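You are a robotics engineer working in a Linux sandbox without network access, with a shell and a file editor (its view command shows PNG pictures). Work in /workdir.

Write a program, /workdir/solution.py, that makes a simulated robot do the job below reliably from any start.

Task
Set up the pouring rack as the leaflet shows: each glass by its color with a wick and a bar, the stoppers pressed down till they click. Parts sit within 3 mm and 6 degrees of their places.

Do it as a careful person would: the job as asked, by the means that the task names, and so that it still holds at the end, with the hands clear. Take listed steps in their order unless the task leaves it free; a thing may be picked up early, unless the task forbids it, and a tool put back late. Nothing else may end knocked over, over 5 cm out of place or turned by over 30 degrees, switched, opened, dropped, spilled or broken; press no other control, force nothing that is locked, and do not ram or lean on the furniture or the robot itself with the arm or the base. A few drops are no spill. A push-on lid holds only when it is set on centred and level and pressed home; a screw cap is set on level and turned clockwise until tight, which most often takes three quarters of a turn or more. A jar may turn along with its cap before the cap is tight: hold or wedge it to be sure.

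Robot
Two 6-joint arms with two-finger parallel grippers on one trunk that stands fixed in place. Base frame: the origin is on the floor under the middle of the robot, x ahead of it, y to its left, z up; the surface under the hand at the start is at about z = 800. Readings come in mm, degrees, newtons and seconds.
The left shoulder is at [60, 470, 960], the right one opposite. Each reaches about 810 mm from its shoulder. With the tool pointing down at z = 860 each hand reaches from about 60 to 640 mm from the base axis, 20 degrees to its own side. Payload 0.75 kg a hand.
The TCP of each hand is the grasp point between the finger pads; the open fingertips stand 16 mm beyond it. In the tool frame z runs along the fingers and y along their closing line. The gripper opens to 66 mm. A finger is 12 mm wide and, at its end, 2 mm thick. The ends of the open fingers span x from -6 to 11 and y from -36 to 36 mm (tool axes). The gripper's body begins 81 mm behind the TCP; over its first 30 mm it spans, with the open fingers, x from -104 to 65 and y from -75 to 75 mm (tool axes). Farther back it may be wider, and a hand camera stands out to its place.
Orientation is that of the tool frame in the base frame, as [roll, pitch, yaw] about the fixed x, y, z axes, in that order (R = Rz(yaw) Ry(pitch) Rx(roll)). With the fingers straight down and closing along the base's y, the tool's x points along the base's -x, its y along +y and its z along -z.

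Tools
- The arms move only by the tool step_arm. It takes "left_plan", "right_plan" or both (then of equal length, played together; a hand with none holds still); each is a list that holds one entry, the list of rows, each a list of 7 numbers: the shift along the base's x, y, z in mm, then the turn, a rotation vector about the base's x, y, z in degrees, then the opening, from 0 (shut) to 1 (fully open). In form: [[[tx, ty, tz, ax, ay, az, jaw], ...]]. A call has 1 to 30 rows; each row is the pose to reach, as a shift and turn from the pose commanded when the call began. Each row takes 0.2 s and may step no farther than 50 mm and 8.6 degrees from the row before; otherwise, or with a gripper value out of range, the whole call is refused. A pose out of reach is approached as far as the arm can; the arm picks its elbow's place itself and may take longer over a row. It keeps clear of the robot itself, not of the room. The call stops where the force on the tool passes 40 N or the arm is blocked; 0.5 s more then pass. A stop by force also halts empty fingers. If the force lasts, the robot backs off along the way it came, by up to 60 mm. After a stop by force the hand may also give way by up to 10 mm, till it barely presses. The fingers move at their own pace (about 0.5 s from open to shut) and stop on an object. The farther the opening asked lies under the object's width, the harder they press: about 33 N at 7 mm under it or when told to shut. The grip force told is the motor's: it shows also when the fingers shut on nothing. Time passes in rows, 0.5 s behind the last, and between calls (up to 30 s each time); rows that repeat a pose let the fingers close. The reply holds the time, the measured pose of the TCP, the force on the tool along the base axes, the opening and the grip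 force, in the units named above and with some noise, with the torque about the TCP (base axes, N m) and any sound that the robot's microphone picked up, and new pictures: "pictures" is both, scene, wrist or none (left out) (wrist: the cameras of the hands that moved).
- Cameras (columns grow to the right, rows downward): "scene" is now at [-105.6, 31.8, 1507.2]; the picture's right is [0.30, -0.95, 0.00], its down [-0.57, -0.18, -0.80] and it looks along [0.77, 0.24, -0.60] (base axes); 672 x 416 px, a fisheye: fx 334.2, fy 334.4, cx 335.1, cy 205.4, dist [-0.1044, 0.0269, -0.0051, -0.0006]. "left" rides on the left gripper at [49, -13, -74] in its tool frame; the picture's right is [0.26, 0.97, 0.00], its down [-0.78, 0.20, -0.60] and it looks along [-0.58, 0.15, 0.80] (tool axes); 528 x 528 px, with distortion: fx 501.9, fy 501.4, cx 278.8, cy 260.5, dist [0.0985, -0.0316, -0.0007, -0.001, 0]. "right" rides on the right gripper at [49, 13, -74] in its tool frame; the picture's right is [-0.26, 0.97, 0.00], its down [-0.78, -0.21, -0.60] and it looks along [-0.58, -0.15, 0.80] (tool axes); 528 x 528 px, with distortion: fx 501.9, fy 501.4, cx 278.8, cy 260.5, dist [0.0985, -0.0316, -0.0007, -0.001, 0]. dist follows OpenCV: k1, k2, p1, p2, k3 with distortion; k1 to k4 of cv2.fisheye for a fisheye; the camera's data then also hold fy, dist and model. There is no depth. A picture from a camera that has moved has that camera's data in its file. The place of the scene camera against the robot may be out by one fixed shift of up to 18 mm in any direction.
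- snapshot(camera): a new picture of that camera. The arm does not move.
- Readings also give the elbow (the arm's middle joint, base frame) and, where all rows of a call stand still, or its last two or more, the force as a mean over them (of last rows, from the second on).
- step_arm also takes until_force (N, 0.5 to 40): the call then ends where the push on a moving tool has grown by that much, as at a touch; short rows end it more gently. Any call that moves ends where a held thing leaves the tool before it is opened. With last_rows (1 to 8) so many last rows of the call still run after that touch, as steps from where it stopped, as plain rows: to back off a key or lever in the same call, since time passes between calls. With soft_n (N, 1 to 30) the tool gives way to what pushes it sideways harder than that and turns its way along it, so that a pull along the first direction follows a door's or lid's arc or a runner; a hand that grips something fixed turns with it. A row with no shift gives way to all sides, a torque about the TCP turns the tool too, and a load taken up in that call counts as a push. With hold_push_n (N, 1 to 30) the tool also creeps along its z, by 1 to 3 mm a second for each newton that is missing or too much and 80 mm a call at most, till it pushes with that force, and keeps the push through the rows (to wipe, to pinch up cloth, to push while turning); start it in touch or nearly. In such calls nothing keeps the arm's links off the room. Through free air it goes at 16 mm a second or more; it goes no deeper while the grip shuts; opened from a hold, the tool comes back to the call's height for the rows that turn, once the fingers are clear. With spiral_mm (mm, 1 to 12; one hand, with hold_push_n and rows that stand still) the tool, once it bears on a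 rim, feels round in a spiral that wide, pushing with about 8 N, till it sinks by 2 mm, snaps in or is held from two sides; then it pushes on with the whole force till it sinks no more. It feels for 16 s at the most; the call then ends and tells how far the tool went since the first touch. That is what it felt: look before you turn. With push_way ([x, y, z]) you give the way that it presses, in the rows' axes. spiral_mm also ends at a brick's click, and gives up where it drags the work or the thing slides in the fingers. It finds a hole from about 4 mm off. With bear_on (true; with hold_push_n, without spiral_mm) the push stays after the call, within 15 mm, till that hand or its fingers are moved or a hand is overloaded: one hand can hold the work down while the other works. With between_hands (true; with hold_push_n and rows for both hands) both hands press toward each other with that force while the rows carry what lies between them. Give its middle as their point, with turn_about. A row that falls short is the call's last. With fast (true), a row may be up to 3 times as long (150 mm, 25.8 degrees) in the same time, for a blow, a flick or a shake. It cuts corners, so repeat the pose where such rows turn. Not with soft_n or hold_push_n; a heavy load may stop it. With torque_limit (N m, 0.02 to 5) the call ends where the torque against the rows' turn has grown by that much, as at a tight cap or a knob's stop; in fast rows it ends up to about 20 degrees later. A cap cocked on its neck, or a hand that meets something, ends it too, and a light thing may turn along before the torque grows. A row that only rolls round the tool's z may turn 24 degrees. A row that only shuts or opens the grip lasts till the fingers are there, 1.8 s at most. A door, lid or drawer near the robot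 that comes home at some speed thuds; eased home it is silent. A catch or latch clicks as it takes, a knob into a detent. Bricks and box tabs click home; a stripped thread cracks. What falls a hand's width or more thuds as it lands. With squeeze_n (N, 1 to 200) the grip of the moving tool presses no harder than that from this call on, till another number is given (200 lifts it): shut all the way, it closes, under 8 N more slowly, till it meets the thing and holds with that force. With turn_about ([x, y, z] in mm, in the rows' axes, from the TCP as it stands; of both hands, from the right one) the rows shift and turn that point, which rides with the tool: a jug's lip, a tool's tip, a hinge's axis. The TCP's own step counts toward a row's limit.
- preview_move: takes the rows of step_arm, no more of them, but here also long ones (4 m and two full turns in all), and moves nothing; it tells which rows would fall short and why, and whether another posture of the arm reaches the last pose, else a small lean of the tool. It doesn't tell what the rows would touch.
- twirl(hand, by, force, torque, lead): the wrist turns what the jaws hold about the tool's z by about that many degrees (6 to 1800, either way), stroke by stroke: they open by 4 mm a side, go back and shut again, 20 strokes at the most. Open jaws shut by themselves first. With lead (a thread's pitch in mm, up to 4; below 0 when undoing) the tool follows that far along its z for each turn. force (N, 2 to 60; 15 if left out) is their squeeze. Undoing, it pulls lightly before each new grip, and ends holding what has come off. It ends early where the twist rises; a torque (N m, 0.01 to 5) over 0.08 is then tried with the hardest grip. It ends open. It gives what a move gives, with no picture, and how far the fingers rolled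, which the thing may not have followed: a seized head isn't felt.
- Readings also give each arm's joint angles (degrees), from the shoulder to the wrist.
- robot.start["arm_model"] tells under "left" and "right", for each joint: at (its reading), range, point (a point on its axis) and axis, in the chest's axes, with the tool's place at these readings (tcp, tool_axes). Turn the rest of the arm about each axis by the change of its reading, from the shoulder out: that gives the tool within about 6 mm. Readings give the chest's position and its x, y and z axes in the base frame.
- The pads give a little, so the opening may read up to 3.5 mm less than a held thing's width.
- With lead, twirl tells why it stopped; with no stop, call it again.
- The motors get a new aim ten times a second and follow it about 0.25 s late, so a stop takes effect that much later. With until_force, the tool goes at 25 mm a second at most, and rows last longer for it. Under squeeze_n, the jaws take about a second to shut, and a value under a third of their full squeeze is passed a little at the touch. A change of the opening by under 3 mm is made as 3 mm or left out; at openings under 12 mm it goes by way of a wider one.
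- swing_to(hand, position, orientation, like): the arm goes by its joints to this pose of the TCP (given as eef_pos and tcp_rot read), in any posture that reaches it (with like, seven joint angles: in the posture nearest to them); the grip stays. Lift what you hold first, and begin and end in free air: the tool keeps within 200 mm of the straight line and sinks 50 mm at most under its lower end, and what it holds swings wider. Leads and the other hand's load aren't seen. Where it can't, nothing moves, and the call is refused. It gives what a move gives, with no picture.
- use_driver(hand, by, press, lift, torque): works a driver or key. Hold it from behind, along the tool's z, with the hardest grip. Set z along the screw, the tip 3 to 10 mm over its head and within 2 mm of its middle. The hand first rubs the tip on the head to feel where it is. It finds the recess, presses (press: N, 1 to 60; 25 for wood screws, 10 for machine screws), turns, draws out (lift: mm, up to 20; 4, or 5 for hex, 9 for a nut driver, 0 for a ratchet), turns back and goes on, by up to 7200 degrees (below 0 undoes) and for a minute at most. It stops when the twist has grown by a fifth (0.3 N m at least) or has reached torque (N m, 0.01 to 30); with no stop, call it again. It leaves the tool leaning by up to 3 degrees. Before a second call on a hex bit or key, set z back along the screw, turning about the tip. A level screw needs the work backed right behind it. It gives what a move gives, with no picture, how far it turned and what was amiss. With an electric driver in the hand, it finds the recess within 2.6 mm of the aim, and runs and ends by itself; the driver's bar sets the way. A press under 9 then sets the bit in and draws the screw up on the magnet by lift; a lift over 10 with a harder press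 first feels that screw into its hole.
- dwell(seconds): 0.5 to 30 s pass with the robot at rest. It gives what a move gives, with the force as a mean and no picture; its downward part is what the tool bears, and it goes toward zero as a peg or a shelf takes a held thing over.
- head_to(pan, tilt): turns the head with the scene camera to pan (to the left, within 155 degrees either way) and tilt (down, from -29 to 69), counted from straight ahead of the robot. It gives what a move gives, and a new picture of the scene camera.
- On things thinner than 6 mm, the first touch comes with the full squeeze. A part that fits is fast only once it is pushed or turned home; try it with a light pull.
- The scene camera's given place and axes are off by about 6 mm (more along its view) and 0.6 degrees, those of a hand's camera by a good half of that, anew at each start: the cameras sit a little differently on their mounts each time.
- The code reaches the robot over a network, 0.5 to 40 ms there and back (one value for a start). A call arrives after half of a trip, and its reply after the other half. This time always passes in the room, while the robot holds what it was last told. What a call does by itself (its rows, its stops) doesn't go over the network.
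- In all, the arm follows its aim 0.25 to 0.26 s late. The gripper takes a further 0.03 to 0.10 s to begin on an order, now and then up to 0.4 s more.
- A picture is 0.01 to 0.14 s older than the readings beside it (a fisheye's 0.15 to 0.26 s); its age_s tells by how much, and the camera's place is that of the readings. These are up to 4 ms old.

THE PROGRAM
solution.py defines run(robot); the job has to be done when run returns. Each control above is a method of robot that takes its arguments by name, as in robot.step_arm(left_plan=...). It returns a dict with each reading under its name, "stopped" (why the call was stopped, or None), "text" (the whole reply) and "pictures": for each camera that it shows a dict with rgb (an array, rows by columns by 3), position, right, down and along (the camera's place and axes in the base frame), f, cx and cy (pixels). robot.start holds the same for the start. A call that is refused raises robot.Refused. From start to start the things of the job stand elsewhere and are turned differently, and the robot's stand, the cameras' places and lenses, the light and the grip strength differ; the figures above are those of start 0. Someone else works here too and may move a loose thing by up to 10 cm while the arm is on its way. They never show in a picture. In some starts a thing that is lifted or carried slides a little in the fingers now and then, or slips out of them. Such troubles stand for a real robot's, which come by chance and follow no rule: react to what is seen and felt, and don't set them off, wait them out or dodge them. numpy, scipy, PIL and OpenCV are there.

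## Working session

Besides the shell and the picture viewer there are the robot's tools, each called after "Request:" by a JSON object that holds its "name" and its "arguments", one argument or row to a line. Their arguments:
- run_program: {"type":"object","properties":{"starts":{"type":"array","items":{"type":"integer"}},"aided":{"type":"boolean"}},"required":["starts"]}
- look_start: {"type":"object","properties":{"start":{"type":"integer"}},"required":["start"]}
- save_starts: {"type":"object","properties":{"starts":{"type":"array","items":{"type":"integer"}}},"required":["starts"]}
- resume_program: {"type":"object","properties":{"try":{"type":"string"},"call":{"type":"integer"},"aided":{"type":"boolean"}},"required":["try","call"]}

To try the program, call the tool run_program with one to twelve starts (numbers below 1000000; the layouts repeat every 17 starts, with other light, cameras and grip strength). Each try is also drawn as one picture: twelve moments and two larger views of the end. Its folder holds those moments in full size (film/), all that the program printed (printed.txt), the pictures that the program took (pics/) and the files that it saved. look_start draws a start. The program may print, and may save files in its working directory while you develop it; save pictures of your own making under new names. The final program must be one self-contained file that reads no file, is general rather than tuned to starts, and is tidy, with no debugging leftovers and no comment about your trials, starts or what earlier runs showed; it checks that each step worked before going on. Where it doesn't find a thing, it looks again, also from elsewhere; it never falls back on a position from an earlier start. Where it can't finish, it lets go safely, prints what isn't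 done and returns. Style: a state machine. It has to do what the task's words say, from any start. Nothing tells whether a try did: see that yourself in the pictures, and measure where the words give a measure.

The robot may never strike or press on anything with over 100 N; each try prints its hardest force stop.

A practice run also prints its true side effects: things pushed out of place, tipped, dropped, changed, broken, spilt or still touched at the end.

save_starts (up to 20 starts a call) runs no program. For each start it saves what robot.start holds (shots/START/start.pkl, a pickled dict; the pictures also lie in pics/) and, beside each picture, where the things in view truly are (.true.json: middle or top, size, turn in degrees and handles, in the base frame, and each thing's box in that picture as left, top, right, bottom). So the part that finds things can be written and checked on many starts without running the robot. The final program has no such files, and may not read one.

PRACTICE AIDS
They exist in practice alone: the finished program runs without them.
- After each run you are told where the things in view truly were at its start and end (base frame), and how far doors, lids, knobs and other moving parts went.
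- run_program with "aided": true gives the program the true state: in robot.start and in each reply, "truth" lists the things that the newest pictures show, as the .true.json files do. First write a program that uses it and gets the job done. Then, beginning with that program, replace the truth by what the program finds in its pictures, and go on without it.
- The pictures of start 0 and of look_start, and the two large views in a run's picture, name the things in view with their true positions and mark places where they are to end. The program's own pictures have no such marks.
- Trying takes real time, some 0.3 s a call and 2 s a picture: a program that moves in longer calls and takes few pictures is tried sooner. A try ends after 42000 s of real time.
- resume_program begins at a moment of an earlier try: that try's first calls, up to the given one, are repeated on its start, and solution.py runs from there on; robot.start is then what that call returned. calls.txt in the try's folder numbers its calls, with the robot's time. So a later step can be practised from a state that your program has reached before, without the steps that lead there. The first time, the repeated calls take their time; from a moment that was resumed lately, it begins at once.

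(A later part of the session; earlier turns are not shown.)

```bash
cd /workdir && wc -l src/* && cat src/00_head.py src/10_geometry.py src/20_shapes.py
```

```text
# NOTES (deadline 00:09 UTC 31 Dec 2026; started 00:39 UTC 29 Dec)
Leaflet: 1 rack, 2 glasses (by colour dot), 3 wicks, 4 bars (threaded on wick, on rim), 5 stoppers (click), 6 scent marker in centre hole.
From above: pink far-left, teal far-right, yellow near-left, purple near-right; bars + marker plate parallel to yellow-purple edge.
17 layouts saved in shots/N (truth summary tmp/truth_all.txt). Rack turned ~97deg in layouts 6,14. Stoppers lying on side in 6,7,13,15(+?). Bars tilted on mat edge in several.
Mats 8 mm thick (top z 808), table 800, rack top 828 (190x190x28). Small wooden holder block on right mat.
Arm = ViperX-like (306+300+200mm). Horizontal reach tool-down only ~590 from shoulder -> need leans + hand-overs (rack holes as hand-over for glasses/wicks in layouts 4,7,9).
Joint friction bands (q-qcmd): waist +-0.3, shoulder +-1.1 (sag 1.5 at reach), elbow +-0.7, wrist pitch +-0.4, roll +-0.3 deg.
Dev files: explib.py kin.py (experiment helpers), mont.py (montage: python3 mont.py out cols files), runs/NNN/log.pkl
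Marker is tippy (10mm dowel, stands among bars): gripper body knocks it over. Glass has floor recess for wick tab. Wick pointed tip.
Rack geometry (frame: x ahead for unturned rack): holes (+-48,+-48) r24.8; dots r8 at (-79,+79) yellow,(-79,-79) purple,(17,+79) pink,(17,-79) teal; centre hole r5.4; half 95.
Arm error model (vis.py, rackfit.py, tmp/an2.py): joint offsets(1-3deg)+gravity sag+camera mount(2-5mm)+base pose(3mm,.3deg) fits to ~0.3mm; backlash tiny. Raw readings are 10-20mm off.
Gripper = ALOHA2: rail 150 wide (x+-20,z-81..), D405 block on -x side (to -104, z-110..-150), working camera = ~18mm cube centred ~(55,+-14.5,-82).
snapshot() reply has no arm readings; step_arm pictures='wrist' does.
Aim noise: any commanded rotation scatters wrist joints ~0.5deg (1mm at TCP); pure translations scatter ~0.4mm; zero rows change nothing. Needs ~1s to settle (waist slow). -> fine approach by pure translation + feedback.
Real time ~0.8 x sim time (0.6 s per short call). Use aided=true for experiments (keeps tally clean).
   18 src/00_head.py
   84 src/10_geometry.py
  123 src/20_shapes.py
  126 src/25_parts.py
  190 src/30_vision.py
  301 src/40_arm.py
  116 src/50_bench.py
  130 src/55_find.py
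  199 src/60_plan.py
  355 src/70_job.py
 1642 total
"""Sets up the votive pouring rack as its leaflet shows.

A state machine (class Job, at the end) calibrates both arms on pictures of the rack, finds the
parts, and then takes the leaflet's steps in their order: glasses, wicks, bars, stoppers, marker.
Every part is located by fitting its outline to hand-camera pictures: where it lies, in the
fingers, and again where it was put. Lengths are in mm, angles in degrees, poses are 4 x 4.
"""
import itertools
from collections import Counter
from functools import lru_cache

import cv2
import numpy as np
from numpy.linalg import inv, norm
from scipy.optimize import linear_sum_assignment
from scipy.spatial import ConvexHull
from scipy.spatial.transform import Rotation


# ---------------------------------------------------------------------------------- geometry

X, Y, Z = np.eye(3)


def rot(vector):
    """Rotation matrices of rotation vectors."""
    vector = np.asarray(vector, float)
    matrices = Rotation.from_rotvec(vector.reshape(-1, 3), degrees=True).as_matrix()
    return matrices.reshape(vector.shape[:-1] + (3, 3))


def about(axis, angle):
    return rot(np.multiply.outer(angle, axis))


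def rotvec(R):
    return Rotation.from_matrix(R.reshape(-1, 3, 3)).as_rotvec(degrees=True).reshape(R.shape[:-1])


def pose(p=(0, 0, 0), R=np.eye(3)):
    p = np.asarray(p, float)
    T = np.zeros(np.broadcast_shapes(p.shape[:-1], R.shape[:-2]) + (4, 4))
    T[..., :3, :3], T[..., :3, 3], T[..., 3, 3] = R, p, 1
    return T


def upright(p, yaw=0.0):
    return pose(p, about(Z, yaw))


def twist(x):
    """The pose of a shift x[:3] and a turn x[3:]."""
    return pose(x[..., :3], rot(x[..., 3:]))


def untwist(T):
    return np.concatenate([T[..., :3, 3], rotvec(T[..., :3, :3])], -1)


def shifted(T, by):
    return pose(by) @ T


def apply(T, points):
    """Points (n, 3) in the frames T (..., 4, 4)."""
    return points @ np.swapaxes(T[..., :3, :3], -1, -2) + T[..., None, :3, 3]


def unit(v):
    return v / np.maximum(norm(v, axis=-1, keepdims=True), 1e-9)


def wrap(angle, period=360.0):
    return (angle + period / 2) % period - period / 2


def heading(v):
    return np.degrees(np.arctan2(v[..., 1], v[..., 0]))


def tilt(T):
    return np.degrees(np.arccos(np.clip(T[..., 2, 2], -1, 1)))


def pointing(azimuth, lean):
    """Tool axes with the camera toward `azimuth` and the fingers leaning that way from straight down."""
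    return about(Z, azimuth) @ about(Y, -np.asarray(lean, float)) @ np.diag([1.0, -1.0, -1.0])


def line(start, end, step=12.0, swing=5.0):
    """Poses from start (left out) to end."""
    shift, turn = end[:3, 3] - start[:3, 3], rotvec(end[:3, :3] @ start[:3, :3].T)
    count = int(max(norm(shift) / step, norm(turn) / swing)) + 1
    part = np.arange(1, count + 1)[:, None] / count
    return pose(start[:3, 3] + part * shift, rot(part * turn) @ start[:3, :3])


def doubt(spread, frame=np.eye(4)):
    """The covariance of a pose that may be off by `spread` along and about the axes of a frame fixed to it."""
    R, p = frame[:3, :3], frame[:3, 3]
    carried = np.block([[R, np.radians(np.cross(p, R.T).T)], [0 * R, R]])
    return carried @ np.diag(np.square(spread)) @ carried.T + 1e-5 * np.eye(6)


# ------------------------------------------------------------------------------------ shapes

class Hull:
    """The convex solid round some corners."""

    def __init__(self, corners):
        self.corners = np.array(corners, float)
        self.planes = np.unique(ConvexHull(self.corners).equations.round(6), axis=0)

    def distance(self, points):
        heights = self.planes[:, :3] @ points.reshape(-1, 3).T + self.planes[:, 3:]
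        return heights.max(0).reshape(points.shape[:-1])

    def edges(self, spacing):
        touching = abs(self.corners @ self.planes[:, :3].T + self.planes[:, 3]) < 1e-2
        return np.vstack([segment(self.corners[i], self.corners[j], spacing)
                          for i, j in itertools.combinations(range(len(touching)), 2)
                          if (touching[i] & touching[j]).sum() > 1])

    def flanks(self, spacing, eye=None):
        return np.zeros((0, 6))


class Taper:
    """An upright cylinder or cone, from radius r0 at height z0 to r1 at z1."""

    def __init__(self, z0, r0, z1, r1, at=(0, 0)):
        self.ends = [(np.r_[at, z0], r0), (np.r_[at, z1], r1)]
        self.middle, self.half = np.r_[at, (z0 + z1) / 2], (z1 - z0) / 2
        self.radius, self.slope = (r0 + r1) / 2, (r1 - r0) / (z1 - z0)

    def distance(self, points):
        x, y, z = np.moveaxis(points - self.middle, -1, 0)
        side = (np.hypot(x, y) - self.radius - self.slope * z) / np.hypot(1, self.slope)
        return np.maximum(side, abs(z) - self.half)

    def edges(self, spacing):
        return np.vstack([ring(centre, radius, spacing) for centre, radius in self.ends])

    def flanks(self, spacing, eye=None):
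        """Lines up its side: all round, or the two that bound it as seen from `eye`."""
        if eye is None:
            angles = np.linspace(0, 360, max(3, int(6.3 * self.radius / spacing)), endpoint=False)
        else:
            eye = eye - self.middle
            cosine = (self.radius + self.slope * eye[2]) / max(norm(eye[:2]), 1e-6)
            if abs(cosine) > 0.95:
                return np.zeros((0, 6))
            angles = heading(eye) + np.degrees(np.arccos(cosine)) * np.array([-1, 1])
        return np.vstack([segment(*(centre + radius * out for centre, radius in self.ends), spacing)
                          for out in about(Z, angles)[..., 0]])


def block(xs, ys, zs):
    return Hull(list(itertools.product(xs, ys, zs)))


def segment(a, b, spacing):
    """Rows of a point and the direction of the edge that it lies on."""
    count = max(2, int(norm(b - a) / spacing))
    return np.c_[a + (np.arange(count)[:, None] + 0.5) / count * (b - a), np.tile(unit(b - a), (count, 1))]


def ring(centre, radius, spacing):
    axes = about(Z, np.linspace(0, 360, max(10, int(6.3 * radius / spacing)), endpoint=False))
    return np.c_[centre + radius * axes[..., 0], axes[..., 1]]


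class Shape:
    """Solids less holes, with painted marks; its origin is the middle of its underside."""

    def __init__(self, solids, holes=(), marks=(), spacing=2.0):
        self.solids, self.holes, self.spacing = solids, holes, spacing
        edges = np.vstack([piece.edges(spacing) for piece in (*solids, *holes)])
        across = unit(np.cross(edges[:, 3:], [0.36, 0.48, 0.8]))
        turns = rot(np.multiply.outer(np.arange(0, 360, 10), edges[:, 3:]))
        filled = (self.distance(edges[:, :3] + 0.3 * (turns @ across[..., None])[..., 0]) < 0).mean(0)
        self.creases = np.vstack([edges[(filled > 0.1) & (filled < 0.44)], *marks])
        self.skin = np.vstack([lines(max(spacing, 6))[:, :3] for solid in solids
                               for lines in (solid.edges, solid.flanks)])
        self.centre = (self.skin.min(0) + self.skin.max(0)) / 2
        self.size = norm(self.skin - self.centre, axis=1).max()

    def distance(self, points):
        """At least so far the points are from it; below zero inside."""
        d = np.min([solid.distance(points) for solid in self.solids], 0)
        for hole in self.holes:
            d = np.maximum(d, -hole.distance(points))
        return d

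    def hides(self, points, eye, margin):
        """Whether the line from each point to the eye comes nearer to it than `margin`."""
        ways, length = unit(eye - points), norm(eye - points, axis=1)
        along = ((self.centre - points) * ways).sum(1)
        open_ = np.flatnonzero(norm(points + along[:, None] * ways - self.centre, axis=1) < self.size + margin)
        gone, hidden = np.maximum(along - self.size - margin, 0.3), np.zeros(len(points), bool)
        end = np.minimum(along + self.size + margin, length - 25)
        while len(open_ := open_[gone[open_] < end[open_]]):
            d = self.distance(points[open_] + gone[open_, None] * ways[open_]) - margin
            hidden[open_] = d < 0
            gone[open_] += np.maximum(d, np.minimum(0.3 + 0.2 * gone[open_], 2.0))
            open_ = open_[d >= 0]
        return hidden

    def outline(self, eye):
        """The edges that are seen from `eye`."""
        flanks = np.vstack([solid.flanks(self.spacing, eye) for solid in self.solids])
        edges = np.vstack([self.creases, flanks[abs(self.distance(flanks[:, :3])) < 0.1]])
        endways = abs((unit(eye - edges[:, :3]) * edges[:, 3:]).sum(1)) > 0.985
        return edges[~endways & ~self.hides(edges[:, :3], eye, -0.12)]

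    def gap(self, poses, other, enough):
        """How near it comes to another shape from each of these poses in that one's frame, up to `enough`."""
        back = inv(poses)
        near = np.maximum(other.distance(apply(poses, self.centre[None])[:, 0]) - self.size,
                          self.distance(apply(back, other.centre[None])[:, 0]) - other.size) < enough
        gaps = np.full(len(poses), float(enough))
        if near.any():
            gaps[near] = np.minimum(other.distance(apply(poses[near], self.skin)).min(1),
                                    self.distance(apply(back[near], other.skin)).min(1))
        return np.minimum(gaps, enough)
```

```bash
cd /workdir && cat src/25_parts.py src/30_vision.py
```

```text
# ------------------------------------------------------------------------- the set and the hand

TABLE, MAT_THICKNESS, RACK_TOP, RACK_FLOOR = 800.0, 8.0, 28.0, 16.0
GLASS_FLOOR, RIM, WICK_LENGTH, BAR_FEET, BAR_HEIGHT = 7.0, 65.0, 99.0, 5.5, 12.0
SEATS = {"teal": (48, -48), "pink": (48, 48), "purple": (-48, -48), "yellow": (-48, 48)}
DOTS = {"teal": (17, -79), "pink": (17, 79), "purple": (-79, -79), "yellow": (-79, 79)}

RACK = Shape([block((-95, 95), (-95, 95), (0, RACK_TOP))],
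             [Taper(RACK_FLOOR, 24.8, RACK_TOP, 24.8, at) for at in SEATS.values()]
             + [Taper(RACK_FLOOR, 5.4, RACK_TOP, 5.4)],
             [ring(np.r_[at, RACK_TOP], 8, 2.5) for at in DOTS.values()], spacing=4)
MAT = Shape([block((-102.5, 102.5), (-160, 160), (0, MAT_THICKNESS))], spacing=7)
HOLDER = Shape([block((-15, 15), (-15, 15), (0, 12))], [Taper(1, 6, 12, 6)])
HOLDER_ON_MAT = pose([56, -125, MAT_THICKNESS])
LEAFLET = Shape([Hull([(x + back, y, z) for x, z in ((0, 5), (148.5, 262)) for y in (-210, 210) for back in (0, 1)])],
                spacing=12)

# Room that the hands keep out of: the table, the robot's base plate, all that stands beside and behind
# the leaflet, and, while parts are unaccounted for, the layer that they may stand in.
TABLETOP = Shape([block((0, 1200), (-1200, 1200), (-40, 0)), block((-300, 195), (-1200, 1200), (-40, 42))], spacing=600)
BACKGROUND = Shape([block((25, 300), (210, 1000), (0, 95)),
                    Hull([(x, y, z) for x, z in ((0, 0), (180, 310), (400, 310), (400, 0)) for y in (-230, 1000)])],
                   spacing=25)
UNSEEN = Shape([block((0, 1200), (-1200, 1200), (0, 125))], spacing=600)

FULL_OPENING = 66.0
FINGERTIPS = np.array([2.5, 0, 16.5])
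HAND = Shape([block((-22, 22), (-75, 75), (-112, -78)), block((-32, 32), (-42, 42), (-235, -100)),
              block((40, 68), (-26, 26), (-95, -70)),
              Hull([(x, y, z) for x, z in ((-25, -95), (-72, -92), (-104, -105), (-108, -150), (-25, -165))
                    for y in (-24, 24)])], spacing=20)


@lru_cache(maxsize=None)
def fingers(opening):
    """The fingers in the tool frame, at an opening in whole mm."""
    blade = [(x, y, 16.5) for x in (-2.5, 7.6) for y in (0, 2)] + \
            [(x, y, -47) for x in (-15, 24.5) for y in (0, 23)] + [(x, 0, -66) for x in (-18, 13)]
    root = [(x, y, z) for x, z in ((-15, -45), (19, -37), (26, -41), (29, -47), (26, -56), (21, -81), (-21, -81))
            for y in (7, 30)]
    shape = Shape([Hull(np.add(corners, [0, opening / 2, 0]) * [1, side, 1])
                   for corners in (blade, root) for side in (-1, 1)], spacing=20)
    shape.skin = np.vstack([shape.skin, *(solid.corners for solid in shape.solids)])
    return shape


class Grip:
    """A way to hold a part: the fingers lean from its axis and pass `depth` beyond a point of it.

    `fault` is what speaks against it when the part is to be set into the rack.
    """

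    def __init__(self, point, depth, lean, width, opening, fault=np.inf, azimuth=0, roll=0):
        self.pose = pose(point, pointing(azimuth, lean) @ about(Z, roll)) @ pose(depth * Z - FINGERTIPS)
        self.width, self.opening, self.fault = width, opening, fault

    def fits(self, reading):
        """Whether the fingers, whose pads give a little, are as far apart as the part is wide."""
        return max(self.width - 5, 0.6) < reading < self.width + 2.5


class Kind:
    """A kind of part.

    It has turns that leave it alike, ways to rest (upright first), grips, and points that show its
    colour, which `tint` tells from others. It comes into the rack from `start` above its place,
    where it may be off by `leeway`, and engages at `entry`. `mouth` is its hole for a wick.
    """

    def __init__(self, name, count, shape, alike, falls, grips, start, entry, leeway,
                 mouth=None, swatch=(), tint=None):
        self.name, self.count, self.shape, self.grips = name, count, shape, grips
        self.start, self.entry, self.leeway, self.mouth = start, entry, leeway, mouth
        self.round, self.turns = alike < 180, upright(np.zeros(3), np.arange(0, 360, alike))
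        self.swatch, self.tint, self.rests = np.reshape(swatch, (-1, 3)), tint, [np.eye(4)]
        for T in (pose(R=rot(fall)) for fall in falls):
            self.rests.append(shifted(T, -np.r_[T[:2, :3] @ shape.centre, apply(T, shape.skin)[:, 2].min()]))


def sine(angle):
    return np.sin(np.radians(angle))


LEANS = (-48, -30, -15, 0, 12, 24, 35, 42, 52)
FLIPS = (-135, -90, 90, 135)

GLASS = Kind(
    "glass", 4, Shape([Taper(1.7, 24, RIM, 25)], [Taper(GLASS_FLOOR, 21, RIM, 21.9)], spacing=2.5), 15, [(0, 89, 0)],
    [Grip((0, 0, 48), 8.5, lean, 49.5, FULL_OPENING, (lean / 30) ** 2 + 3 * (lean < -40))
     for lean in LEANS + FLIPS],
    start=14, entry=14, leeway=1.3, swatch=ring(50 * Z, 23, 12)[:, :3])
WICK = Kind(
    "wick", 4, Shape([Taper(0, 10, 0.6, 10), Taper(0.6, 1.9, 5.7, 1.9), Taper(5.7, 1.3, 94, 1.3),
                      Taper(94, 1.3, WICK_LENGTH, 0.5)], spacing=1.5), 15, [(0, 95.4, 0)],
    [Grip((0, 0, 88), 8.5, lean, 2.6, 30, (lean / 12) ** 2) for lean in LEANS]
    + [Grip((0, 0, 25), 3, lean, 2.6, 26) for lean in (-90, -52, 45, 90)],
    start=45, entry=4, leeway=1.5)
BAR = Kind(
    "bar", 4, Shape([block((-34, 34), (-5.5, 5.5), (BAR_FEET, BAR_HEIGHT)), block((-34, -27), (-5.5, 5.5), (0, 6)),
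                     block((27, 34), (-5.5, 5.5), (0, 6)), Taper(BAR_FEET, 8, BAR_HEIGHT, 8)],
                    [Taper(BAR_FEET, 2, BAR_HEIGHT, 2)], spacing=1.3), 180, [(180, 0, 0)],
    [Grip((-29.5, 0, 4.75 + abs(2.25 - 5 * sine(lean))), 0, lean, 11, 26, ((lean - 28) / 20) ** 2)
     for lean in LEANS if lean >= 0]
    + [Grip((-19, 0, 3 + 5 * abs(sine(lean))), 0, lean, 11, 19, azimuth=azimuth)
       for lean in (-30, 0, 35) for azimuth in (0, 180)],
    start=41, entry=6.5, leeway=2, mouth=BAR_FEET * Z)
STOPPER = Kind(
    "stopper", 4, Shape([Taper(0, 8, 10.5, 8), Taper(10.5, 8, 15, 5)], [Taper(0, 1.5, 15, 1.5), Taper(0, 3.6, 3, 1.5)],
                        [ring(15 * Z, 1.5, 0.2)], spacing=0.8),
    15, [(0, 90, 0), (180, 0, 0)],
    [Grip((3 * sine(lean), 0, 2.6 + 5 * abs(sine(lean))), 0, lean, 16, 30, ((lean - 24) / 25) ** 2) for lean in LEANS]
    + [Grip((3 * sine(lean), 0, height), 0, lean, 16, 24) for lean in FLIPS for height in (4, 7.6, 10)]
    + [Grip((0, 0, 7.5), 3, 90, 15, 24, roll=roll) for roll in (-90, 90)],
    start=34.5, entry=3, leeway=1.6, mouth=0 * Z,
    swatch=np.vstack([ring(z * Z, r, 2)[:, :3] for z, r in ((1.5, 6.8), (9, 6.8), (14, 4.4))]),
    tint=lambda red, green, blue: red > 1.6 * green)
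MARKER = Kind(
    "marker", 1, Shape([Taper(0, 5, 77, 5), block((-16.8, 16.8), (-5.9, 5.9), (75.7, 98.8))], spacing=1.8),
    180, [(89.3, 0, 0)],
    [Grip((0, 0, 90), 7, lean, width, opening, (lean / 15) ** 2 + azimuth / 90, azimuth)
     for lean in LEANS for width, opening, azimuth in ((11.8, 34, 0), (33.6, 56, 90))],
    start=14, entry=14, leeway=1.1,
    swatch=[(x, 0, 90) for x in (-9, 0, 9)], tint=lambda red, green, blue: (red < 1.5 * blue) & (blue < 133))
KINDS = (GLASS, BAR, STOPPER, MARKER, WICK)


# ------------------------------------------------------------------------------------ vision

def camera_pose(picture):
    u, _, vt = np.linalg.svd(np.c_[picture["right"], picture["down"], picture["along"]])
    return pose(picture["position"], u @ vt)


def sample(image, pixels):
    """The image at pixels (rows, columns, 2)."""
    return cv2.remap(image, pixels.astype(np.float32), None, cv2.INTER_LINEAR, borderMode=cv2.BORDER_REPLICATE)


class Lens:
    """A camera, and the shapes (with poses in its axes) that ride in front of it."""

    def __init__(self, picture, riders=()):
        self.riders, self.size = riders, np.array(picture["rgb"].shape[1::-1])
        self.focal = np.array([picture["f"], picture["fy"]])
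        self.middle = np.array([picture["cx"], picture["cy"]])
        self.dist, self.fisheye = np.array(picture["dist"]), picture["model"] == "fisheye"

    def pixels(self, points):
        """Where points given in its axes appear."""
        x, y, z = np.moveaxis(points, -1, 0)
        x, y, k = x / np.maximum(z, 1), y / np.maximum(z, 1), self.dist
        r2 = x * x + y * y + 1e-12
        if self.fisheye:
            angle = np.arctan(r2 ** 0.5)
            scale = angle * np.polyval([*k[::-1], 1], angle ** 2) / r2 ** 0.5
            return np.stack([x * scale, y * scale], -1) * self.focal + self.middle
        scale = np.polyval([k[4], k[1], k[0], 1], np.minimum(r2, 1.5))
        bent = [x * scale + 2 * k[2] * x * y + k[3] * (r2 + 2 * x * x),
                y * scale + 2 * k[3] * x * y + k[2] * (r2 + 2 * y * y)]
        return np.stack(bent, -1) * self.focal + self.middle

    def shows(self, cameras, points, things=(), border=4):
        """Which points it shows from each of some poses, unhidden by the riders and the things."""
        local = apply(inv(cameras), points)
        pixels = self.pixels(local)
        shown = ((pixels > border) & (pixels < self.size - 1 - border)).all(-1)
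        points, eyes = np.broadcast_arrays(points, cameras[..., None, :3, 3])
        for group, targets, origins, margin in ((self.riders, local, 0 * local, 0.6), (things, points, eyes, -0.2)):
            for shape, T in group:
                shown[shown] = ~shape.hides(apply(inv(T), targets[shown]), apply(inv(T), origins[shown]), margin)
        return shown


class View(Lens):
    """A picture and the true pose of its camera."""

    def __init__(self, picture, camera, riders=()):
        super().__init__(picture, riders)
        self.pose = camera
        self.rgb = cv2.GaussianBlur(picture["rgb"].astype(np.float32), (0, 0), 0.7)
        self.shade = np.log(self.rgb + 25)
        self.light = cv2.GaussianBlur(self.rgb.mean(-1), (0, 0), 5) + 25
        self.grain = max(float(np.median(norm(self.shade[2:] - self.shade[:-2], axis=-1))), 0.015)

    def project(self, points):
        return self.pixels((points - self.pose[:3, 3]) @ self.pose[:3, :3])

    def outline(self, shape, T, things):
        edges = shape.outline(apply(inv(T), self.pose[None, :3, 3])[0])
        return edges[self.shows(self.pose, apply(T, edges[:, :3]), things)]

    def colours(self, points, things):
        """The colours of those points that it shows."""
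        pixels = self.project(points[self.shows(self.pose, points, things)]).round().astype(int)
        return self.rgb[pixels[:, 1], pixels[:, 0]]

    def ridge(self, points, aside, things):
        """Of those points of a line that it shows, which differ in colour from both sides."""
        across = aside * unit(np.cross(points[-1] - points[0], points[0] - self.pose[:3, 3]))
        points = points[self.shows(self.pose, points, things)]
        left, middle, right = (self.shade[tuple(np.clip(self.project(points + side * across), 0, self.size - 1)
                                                .round().astype(int).T[::-1])] for side in (-1, 0, 1))
        return np.minimum(norm(middle - left, axis=1), norm(middle - right, axis=1)) > 0.15

    def profiles(self, edges, T, offsets):
        """The contrast across each edge at offsets (px) from it, and how far it moves as T is twisted."""
        pixels = self.project(apply(T, edges[:, :3]))
        along = unit(self.project(apply(T, edges[:, :3] + 0.05 * edges[:, 3:])) - pixels)
        across = np.c_[along[:, 1], -along[:, 0]]
        moved = self.project(apply(T @ twist(0.01 * np.eye(6)), edges[:, :3])) - pixels
        grid = pixels[:, None] + offsets[:, None] * across[:, None]
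        steps = [sample(self.rgb, grid + (aside * along + across)[:, None])
                 - sample(self.rgb, grid + (aside * along - across)[:, None]) for aside in (-2, 0, 2)]
        contrast = norm(np.mean(steps, 0), axis=-1) - 0.7 * norm(np.std(steps, 0), axis=-1)
        noise = 3 * self.grain * sample(self.light, pixels[:, None])
        return np.maximum(contrast, 0) / noise, (moved * across).sum(-1).T / 0.01


class Fit:
    """The pose at which a shape's edges match those in some views.

    `prior` is the covariance of the guess. `matched` is the share of the visible edges that were
    found, `worst` that share in the view where it is least. Neighbouring points of an edge err
    alike, so they count as no more than so many `clues`.
    """

    def __init__(self, shape, guess, prior, views, things=(), clues=np.inf):
        self.pose, self.guess, self.views, self.clues = guess, guess, views, clues
        self.covariance, self.firmness = prior, inv(prior)
        self.matched = self.worst = 0.0
        for stage in (self.search, self.refine):
            self.edges = [view.outline(shape, self.pose, things) for view in views]
            if sum(map(len, self.edges)) < 10:
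                return
            stage()

    def profiles(self, offsets, every=1):
        pairs = [view.profiles(edges[::every], self.pose, offsets)
                 for view, edges in zip(self.views, self.edges) if len(edges)]
        return (np.vstack(column) for column in zip(*pairs))

    def search(self):
        """Narrows a cloud of trial poses down on the best match."""
        draws = np.random.default_rng(0).normal(size=(3000, 6))
        cloud, offsets = self.covariance * 1.7, np.arange(-50.0, 51)
        for _ in range(6):
            contrast, slopes = self.profiles(offsets, sum(map(len, self.edges)) // 200 + 1)
            trials = draws @ np.linalg.cholesky(cloud).T
            shifts = trials @ slopes.T
            blur = np.clip(shifts.std() / 6, 0.7, 4)
            reward = cv2.GaussianBlur(contrast ** 2 / (1 + contrast ** 2), (0, 1), blur)
            scores = reward[np.arange(len(reward)), np.clip(np.rint(shifts) + 50, 0, 100).astype(int)].mean(1)
            strayed = untwist(inv(self.guess) @ self.pose) + trials
            best = trials[np.argsort(np.log(scores + 1e-6) - 0.008 * (strayed @ self.firmness * strayed).sum(1))[-30:]]
            self.pose = self.pose @ twist(best[-8:].mean(0))
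            cloud = np.cov(best.T) + 0.1 * cloud

    def refine(self):
        offsets = np.arange(-5, 5.1, 0.5)
        for window in (2.5, 2.0, 1.5, 1.5):
            contrast, slopes = self.profiles(offsets)
            before, peak, after = contrast[:, :-2], contrast[:, 1:-1], contrast[:, 2:]
            weighted = np.sqrt(peak) * (peak >= np.maximum(before, after)) * np.exp(-0.5 * (offsets[1:-1] / window) ** 2)
            pick = np.arange(len(peak)), weighted.argmax(1)
            before, peak, after = before[pick], peak[pick], after[pick]
            found = offsets[1:-1][pick[1]] + 0.25 * np.clip((before - after) / (before - 2 * peak + after - 1e-6), -1, 1)
            trust = peak ** 2 / (1 + peak ** 2) * (weighted[pick] > 0)
            strayed, step = untwist(inv(self.guess) @ self.pose), np.zeros(6)
            for _ in range(5):
                misses = found - slopes @ step
                weights = trust * min(1, self.clues / len(trust)) / (1 + (misses / (0.4 * window)) ** 2) ** 2
                self.covariance = inv(slopes.T * weights @ slopes + self.firmness)
                step = self.covariance @ (slopes.T @ (weights * found) - self.firmness @ strayed)
            self.pose = self.pose @ twist(step)
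        hits = (abs(misses) < 1.2) & (trust > 0.35)
        by_view = np.split(hits, np.cumsum([len(edges) for edges in self.edges]))
        self.matched, self.worst = hits.mean(), min(some.mean() for some in by_view if len(some) > 4)


def scan(view, shape, levels, centre, reach, yaws, rest=np.eye(4), step=2.0, count=1):
    """Scores and poses, best first, at which the shape's outline from above matches the view.

    The search covers a square that reaches so far from `centre`, with the shape resting on each of the levels.
    """
    face = shape.outline(apply(inv(rest), 1e5 * Z[None])[0])
    points, ways = apply(rest, face[:, :3]), face[:, 3:] @ rest[:3, :3].T
    height = points[(norm(points[:, :2], axis=1) + 0.01 * points[:, 2]).argmax(), 2]
    points, ways = (rows[abs(points[:, 2] - height) < 6] for rows in (points, ways))
    rim = int(norm(points[:, :2], axis=1).max() / step) + 2
    cells = int(reach / step)
    offsets = np.arange(-cells - rim, cells + rim + 1) * step
    ground = np.stack(np.meshgrid(centre[0] + offsets, centre[1] + offsets, 0.0, indexing="ij"), -1)[:, :, 0]
    trials, scores = list(itertools.product(levels, yaws)), []
    for level in levels:
        pixels = view.project(ground + (level + height) * Z)
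        flat = sample(view.shade, pixels)
        slope = (cv2.Sobel(flat, cv2.CV_32F, 0, 1) + 1j * cv2.Sobel(flat, cv2.CV_32F, 1, 0)) / 4
        field = (slope ** 2).sum(-1) / ((abs(slope) ** 2).sum(-1) + (4 * view.grain) ** 2)
        field *= ((pixels > 3) & (pixels < view.size - 4)).all(-1)
        field = cv2.GaussianBlur(np.dstack([field.real, field.imag]).astype(np.float32), (0, 0), 0.6)
        for yaw in yaws:
            R = about(Z, yaw)
            i, j = np.rint((points @ R.T)[:, :2] / step + rim).astype(int).T
            doubled = 2 * np.radians(heading(ways @ R.T) + 90)
            stencil = np.zeros((2 * rim + 1, 2 * rim + 1, 2), np.float32)
            np.add.at(stencil, (i, j), np.c_[np.cos(doubled), np.sin(doubled)] / len(points))
            scores.append(cv2.matchTemplate(field, stencil, cv2.TM_CCORR))
    best, which, poses = np.max(scores, 0), np.argmax(scores, 0), []
    for _ in range(count):
        i, j = np.unravel_index(best.argmax(), best.shape)
        level, yaw = trials[which[i, j]]
        poses.append((best[i, j], upright(ground[i + rim, j + rim] + level * Z, yaw) @ rest))
        cv2.circle(best, (int(j), int(i)), int(0.7 * rim), -1.0, -1)
    return poses
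```

```bash
cd /workdir && cat src/40_arm.py
```

```text
# -------------------------------------------------------------------------------------- arms

class Kinematics:
    """An arm as its motors read it. With all joints at zero it points straight up."""

    def __init__(self, model, chest):
        points = np.array(model["point"]) + chest
        self.shoulder = points[1]
        upper = points[3] - points[1]
        self.upper = norm(upper)
        self.crank = np.degrees(np.arctan2(norm(upper[:2]), upper[2])) - model["at"][1]
        self.fore = norm(points[5] - points[3])
        self.hand = norm(np.array(model["tcp"]) + chest - points[5])

    def frames(self, q):
        """Joint axes, elbow, wrist and tool pose."""
        waist = about(Z, q[..., 0])
        fore = waist @ about(Y, q[..., 1] + q[..., 2])
        rolled = fore @ about(Z, q[..., 3])
        tool = rolled @ about(Y, q[..., 4]) @ about(Z, q[..., 5])
        elbow = self.shoulder + self.upper * (waist @ about(Y, q[..., 1] + self.crank))[..., 2]
        wrist = elbow + self.fore * fore[..., 2]
        axes = np.stack([waist[..., 2], waist[..., 1], waist[..., 1],
                         fore[..., 2], rolled[..., 1], tool[..., 2]], -2)
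        return axes, elbow, wrist, pose(wrist + self.hand * tool[..., 2], tool)

    def forward(self, q):
        return self.frames(q)[3]

    def inverse(self, T):
        """Joints for tool poses; beyond its reach the arm comes out stretched."""
        d = T[..., :3, 3] - self.hand * T[..., :3, 2] - self.shoulder
        out, up = norm(d[..., :2], axis=-1), d[..., 2]
        cosine = (out ** 2 + up ** 2 - self.upper ** 2 - self.fore ** 2) / (2 * self.upper * self.fore)
        bend = np.arccos(np.clip(cosine, -1, 1))
        raised = np.arctan2(out, up) - np.arctan2(self.fore * np.sin(bend), self.upper + self.fore * np.cos(bend))
        waist, shoulder, elbow = heading(d), np.degrees(raised) - self.crank, np.degrees(bend) + self.crank
        M = np.swapaxes(about(Z, waist) @ about(Y, shoulder + elbow), -1, -2) @ T[..., :3, :3]
        return np.stack([waist, shoulder, elbow, heading(M[..., :2, 2]), tilt(M),
                         np.degrees(np.arctan2(M[..., 2, 1], -M[..., 2, 0]))], -1)

    def sinking(self, q):
        """Per mm that the wrist sinks, how it moves outward by the elbow alone and by the shoulder alone."""
        axes, elbow, wrist, _ = self.frames(q)
        ways = [np.cross(axes[..., 1, :], wrist - pivot) for pivot in (elbow, self.shoulder)]
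        return [way / -way[..., 2:] * [1, 1, 0] for way in ways]

    def way_down(self, q):
        """Per mm of height, whence the tool comes down with all its main joints turning forward."""
        return Z - np.mean(self.sinking(q), 0) - 0.12 * about(Z, q[..., 0])[..., 1]

    def torques(self, q, force):
        """Torques (N m) about the joints of a force on the tool."""
        axes, elbow, wrist, tool = self.frames(q)
        levers = tool[:3, 3] - [self.shoulder, self.shoulder, elbow, wrist, wrist, wrist]
        return (axes * np.cross(levers, force)).sum(-1) / 1000

    def gravity(self, q):
        """Rough torques (N m) of the arm's weight about its joints."""
        axes, elbow, wrist, tool = self.frames(q)
        masses = [(1, 0.8, 0.3 * self.shoulder + 0.7 * elbow), (2, 0.63, 0.45 * elbow + 0.55 * wrist),
                  (5, 0.72, apply(tool, np.array([[-12.0, 0, -115]]))[..., 0, :])]
        pivots = [self.shoulder, self.shoulder, elbow, wrist, wrist, wrist]
        torques = np.zeros(q.shape)
        for last, mass, centre in masses:
            for j in range(1, last + 1):
                moment = np.cross(centre - pivots[j], -9.81e-3 * mass * Z)
                torques[..., j] += (axes[..., j, :] * moment).sum(-1)
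        return torques


class Calibration:
    """Where the tool and its camera truly are, learnt from pictures of the rack.

    The parameters are the arm's stand (6), joint offsets (6), give per N m (6) and camera mount (6).
    """

    SPREAD = np.array([12, 12, 3, .3, .3, 1.5, .1, 2, 2, 2, 2, 2,
                       .01, .15, .2, .5, .5, .01, 3, 3, 3, .35, .35, .35])
    UNEXPLAINED = np.diag([.2, .2, .2, .05, .05, .05]) ** 2

    def __init__(self, kinematics, mount):
        self.kin, self.nominal_mount = kinematics, mount
        self.params = np.zeros(24)
        self.sightings = []

    def stand(self, params):
        return pose(self.kin.shoulder) @ twist(params[..., :6]) @ pose(-self.kin.shoulder)

    def flex(self, q, params):
        return params[..., 6:12] + params[..., 12:18] * self.kin.gravity(q)

    def tool(self, q, params=None):
        params = self.params if params is None else params
        return self.stand(params) @ self.kin.forward(q + self.flex(q, params))

    def mount(self, params=None):
        return self.nominal_mount @ twist((self.params if params is None else params)[..., 18:])

    def joints(self, T):
        """The readings at which the tool truly is at T."""
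        q = true = self.kin.inverse(inv(self.stand(self.params)) @ T)
        for _ in range(2):
            q = true - self.flex(q, self.params)
        return q

    def add(self, q, known, seen, covariance):
        """Learns from a thing at a known pose that the camera saw at `seen` (camera axes) at the readings q."""
        self.sightings.append((q, known, inv(seen), inv(np.linalg.cholesky(covariance + self.UNEXPLAINED))))
        q, known, unseen, weight = (np.array(column) for column in zip(*self.sightings))
        for _ in range(3):
            trials = (self.params + np.vstack([np.zeros(24), 1e-3 * np.eye(24)]))[:, None]
            errors = untwist(unseen @ inv(self.tool(q, trials) @ self.mount(trials)) @ known)
            errors = np.einsum("nij,tnj->tni", weight, errors)
            misfit = (errors[0] ** 2).sum(-1, keepdims=True)
            errors *= (1 + misfit / max(25, 4 * np.median(misfit))) ** -0.5
            slope = (errors[1:] - errors[0]).reshape(24, -1) / 1e-3
            normal = slope @ slope.T + np.diag(self.SPREAD ** -2)
            self.params = self.params - np.linalg.solve(
                normal, slope @ errors[0].ravel() + self.params * self.SPREAD ** -2)


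class Trouble(Exception):
    """A step did not go as planned."""


class Arm:
    """Moves one arm to true poses, making up for its sag and for most of the friction in its joints."""

    LOWEST = np.array([-168, -98, 27, -150, 15, -171])
    HIGHEST = np.array([168, 66, 160, 150, 121, 171])
    EASE = np.array([5, 4, 9, 20, 5, 4])
    PACE = np.array([4, 4, 5, 7, 6, 8])
    SAG = np.array([0, 0.16, 0.2, 0.4, 0.4, 0])
    FRICTION = np.array([0.12, 0.05, 0.3, 0.15, 0.15, 0.25])
    FRICTION_PER_LOAD = np.array([0, 0.09, 0, 0, 0, 0])

    def __init__(self, robot, side):
        self.robot, self.side = robot, side
        model, chest = robot.start["arm_model"][side], np.array(robot.start["chest position"])
        tool = pose(model["tcp"] + chest, Rotation.from_matrix(np.transpose(model["tool_axes"])).as_matrix())
        self.picture = robot.start["pictures"][side]
        self.kin = Kinematics(model, chest)
        self.cal = Calibration(self.kin, inv(tool) @ camera_pose(self.picture))
        self.parking = pose(self.kin.shoulder * [1, 0.92, 1] + [170, 0, 140], pointing(180, 0))
        self.play, self.opening = np.zeros(6), FULL_OPENING
        self.part = self.hold = self.taken = None
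        self.sounds = []
        self.read(robot.start)

    def read(self, reply):
        R = Rotation.from_euler("xyz", reply[self.side + "_tcp_rot"], degrees=True).as_matrix()
        self.q = self.kin.inverse(pose(reply[self.side + "_eef_pos"], R))
        self.width = reply[self.side + "_grip_width"]
        self.force = reply.get(self.side + "_mean force", reply[self.side + "_wrist_force"])[2]
        if reply.get("heard"):
            self.sounds.append(reply["heard"])

    @property
    def tool(self):
        return self.cal.tool(self.q)

    @property
    def load(self):
        """The shape that it holds, if any, with its pose in the tool frame."""
        return [(self.part.shape, self.hold)] if self.part else []

    @property
    def riders(self):
        """What its camera has in front of it."""
        back = inv(self.cal.mount())
        return [(shape, back @ T) for shape, T in [(fingers(round(self.width)), np.eye(4)), *self.load]]

    def strain(self, q):
        """How near postures are to the ends of the joints' ranges; infinite beyond them."""
        room = np.minimum(q - self.LOWEST, self.HIGHEST - q) / self.EASE
        return np.where(room < 0, np.inf, 1.5 * np.exp(-abs(room))).sum(-1)

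    def aim(self, q, push=0.0):
        """The pose to command for the joints to get to q from the side that they come from, and to push down there."""
        torque = self.kin.gravity(q)
        friction = self.FRICTION + self.FRICTION_PER_LOAD * abs(torque)
        torque = torque + self.kin.torques(q, push * Z)
        return self.kin.forward(q - self.SAG * torque + friction * self.play)

    def command(self, rows, rest=2, **how):
        rows = [[*map(float, row), self.opening / FULL_OPENING] for row in [*rows, *[rows[-1]] * rest]]
        try:
            reply = self.robot.step_arm(**{self.side + "_plan": [rows]}, **how)
        except self.robot.Refused as refusal:
            raise Trouble(f"a move of the {self.side} arm was refused: {refusal}") from None
        self.read(reply)
        if reply["stopped"]:
            raise Trouble(f"the {self.side} arm stopped: {reply['stopped']}")

    def follow(self, path, turning=True, push=0.0):
        """Goes through a list of joint readings; without `turning` by shifts alone, which are more exact."""
        aims, previous = [self.aim(self.q)], self.q
        for done, q in enumerate(path, 1):
            self.play = np.clip(self.play + (q - previous) / 0.1, -1, 1)
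            aim, previous = self.aim(q, push * done / len(path)), q
            if not turning:
                aim = shifted(aims[0], (aim - aims[0])[:3] @ [0, 0, -self.kin.hand, 1])
            aims.extend(line(aims[-1], aim, 48, 8.3))
        for first in range(0, len(aims) - 1, 20):
            origin, poses = aims[first], np.array(aims[first + 1:first + 21])
            rows = np.c_[poses[:, :3, 3] - origin[:3, 3], rotvec(poses[:, :3, :3] @ origin[:3, :3].T)]
            self.command(rows.round(4), rest=2 * (first + 21 >= len(aims)))

    def straight(self, *stops, step=10.0):
        """The joint readings along straight lines from one of some tool poses to the next."""
        return [q for a, b in zip(stops, stops[1:]) for q in self.cal.joints(line(a, b, step))]

    def swing(self, start, end):
        """The joint readings along a gently started and ended move from one posture to another."""
        count = int(1.3 * (abs(end - start) / self.PACE).max()) + 1
        return start + (end - start) * (1 - np.cos(np.pi * np.arange(1, count + 1) / count))[:, None] / 2

    def raised(self, T, height):
        """Tool poses so much higher, drawn toward the shoulder as far as the arm's reach demands."""
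        T = shifted(T, np.multiply.outer(height, Z))
        wrist = T[..., :3, 3] - self.kin.hand * T[..., :3, 2] - self.cal.stand(self.cal.params)[:3] @ [*self.kin.shoulder, 1]
        out = wrist * [1, 1, 0]
        excess = norm(out, axis=-1) - np.sqrt((self.kin.upper + self.kin.fore - 9) ** 2 - wrist[..., 2] ** 2)
        return shifted(T, -np.maximum(excess, 0)[..., None] * unit(out))

    def rise(self, height):
        self.follow(self.straight(self.tool, self.raised(self.tool, height)))

    def off(self, point, target):
        """The way from a point of the tool frame to a target."""
        return target - apply(self.tool, point[None])[0]

    def edge_on(self, shift):
        """Makes as much of a small shift as takes neither shoulder nor elbow back, where friction would hold them."""
        out, sink = about(Z, self.q[0])[:, 0], max(-shift[2], 0)
        allowed = np.clip(shift @ out, *(sink * way @ out for way in self.kin.sinking(self.q)))
        shift = np.r_[shift[:2], -sink] + (allowed - shift @ out) * out
        self.follow(self.straight(self.tool, shifted(self.tool, shift), step=8), turning=False)

    def close_in(self, point, target, R, height):
        """Brings a point of the tool frame down on a target from so high above it, with the tool's axes at R."""
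        T = pose(target - R @ point, R)
        way = self.kin.way_down(self.cal.joints(T))
        top = shifted(T, height * way)
        self.follow(self.straight(self.tool, shifted(top, 6 * Z), top, shifted(T, 0.6 * height * way)))
        for share in (0.3, 0.12, 0):
            self.edge_on(self.off(point, target + share * height * way))

    def lower(self, point, target):
        """Takes a point of the tool frame down to a target in short steps, or till it touches something."""
        free, height = self.force, -self.off(point, target)[2]
        for aim in np.linspace(height, 0, int(max(height, 0) / 4.5) + 2)[1:]:
            self.edge_on(self.off(point, target + aim * Z))
            if self.force > free + 4:
                break

    def press(self, most, free, done):
        """Pushes down ever harder till done() or so many N above the reading `free`."""
        for _ in range(most // 2):
            if done() or self.force > free + most:
                break
            self.follow([self.q] * 2, push=4)

    def feel_in(self):
        """Feels round for the hole whose rim the part bears on."""
        self.command([np.zeros(6)], hold_push_n=8, spiral_mm=3, push_way=[0, 0, -1])

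    def let_up(self, free):
        for _ in range(3):
            if self.force > free + 3:
                self.follow([self.q] * 2, push=free - self.force)

    def grip(self, opening):
        if opening != self.opening:
            self.opening = opening
            self.command([np.zeros(6)])

    def look(self):
        self.picture = self.robot.snapshot(camera=self.side)["pictures"][self.side]
        view = View(self.picture, self.tool @ self.cal.mount(), self.riders[:1])
        if self.part:
            self.check_hold(view)
            view.riders = self.riders
        return view

    def check_hold(self, view):
        """Finds how the part sits in the fingers. It counts as slid or swung only where that fits clearly better."""
        best, taken = 0.5, self.taken
        for slide, swing, handicap in ((0.6, 1.2, 0), (3, 3, 0.12), (8, 15, 0.22)):
            prior = doubt([slide, 0.3, slide, 0.5, swing, 0.7], inv(taken) @ pose(FINGERTIPS - 6 * Z))
            fit = Fit(self.part.shape, self.tool @ taken, prior, [view], clues=30)
            if fit.matched - handicap > best and (not handicap or len(fit.edges[0]) > 25):
                best, self.hold = fit.matched - handicap, inv(self.tool) @ fit.pose
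                self.taken = self.hold if handicap else taken

    def held(self, point):
        """Where a point of the held part is in the tool frame."""
        return apply(self.hold, point[None])[0]
```

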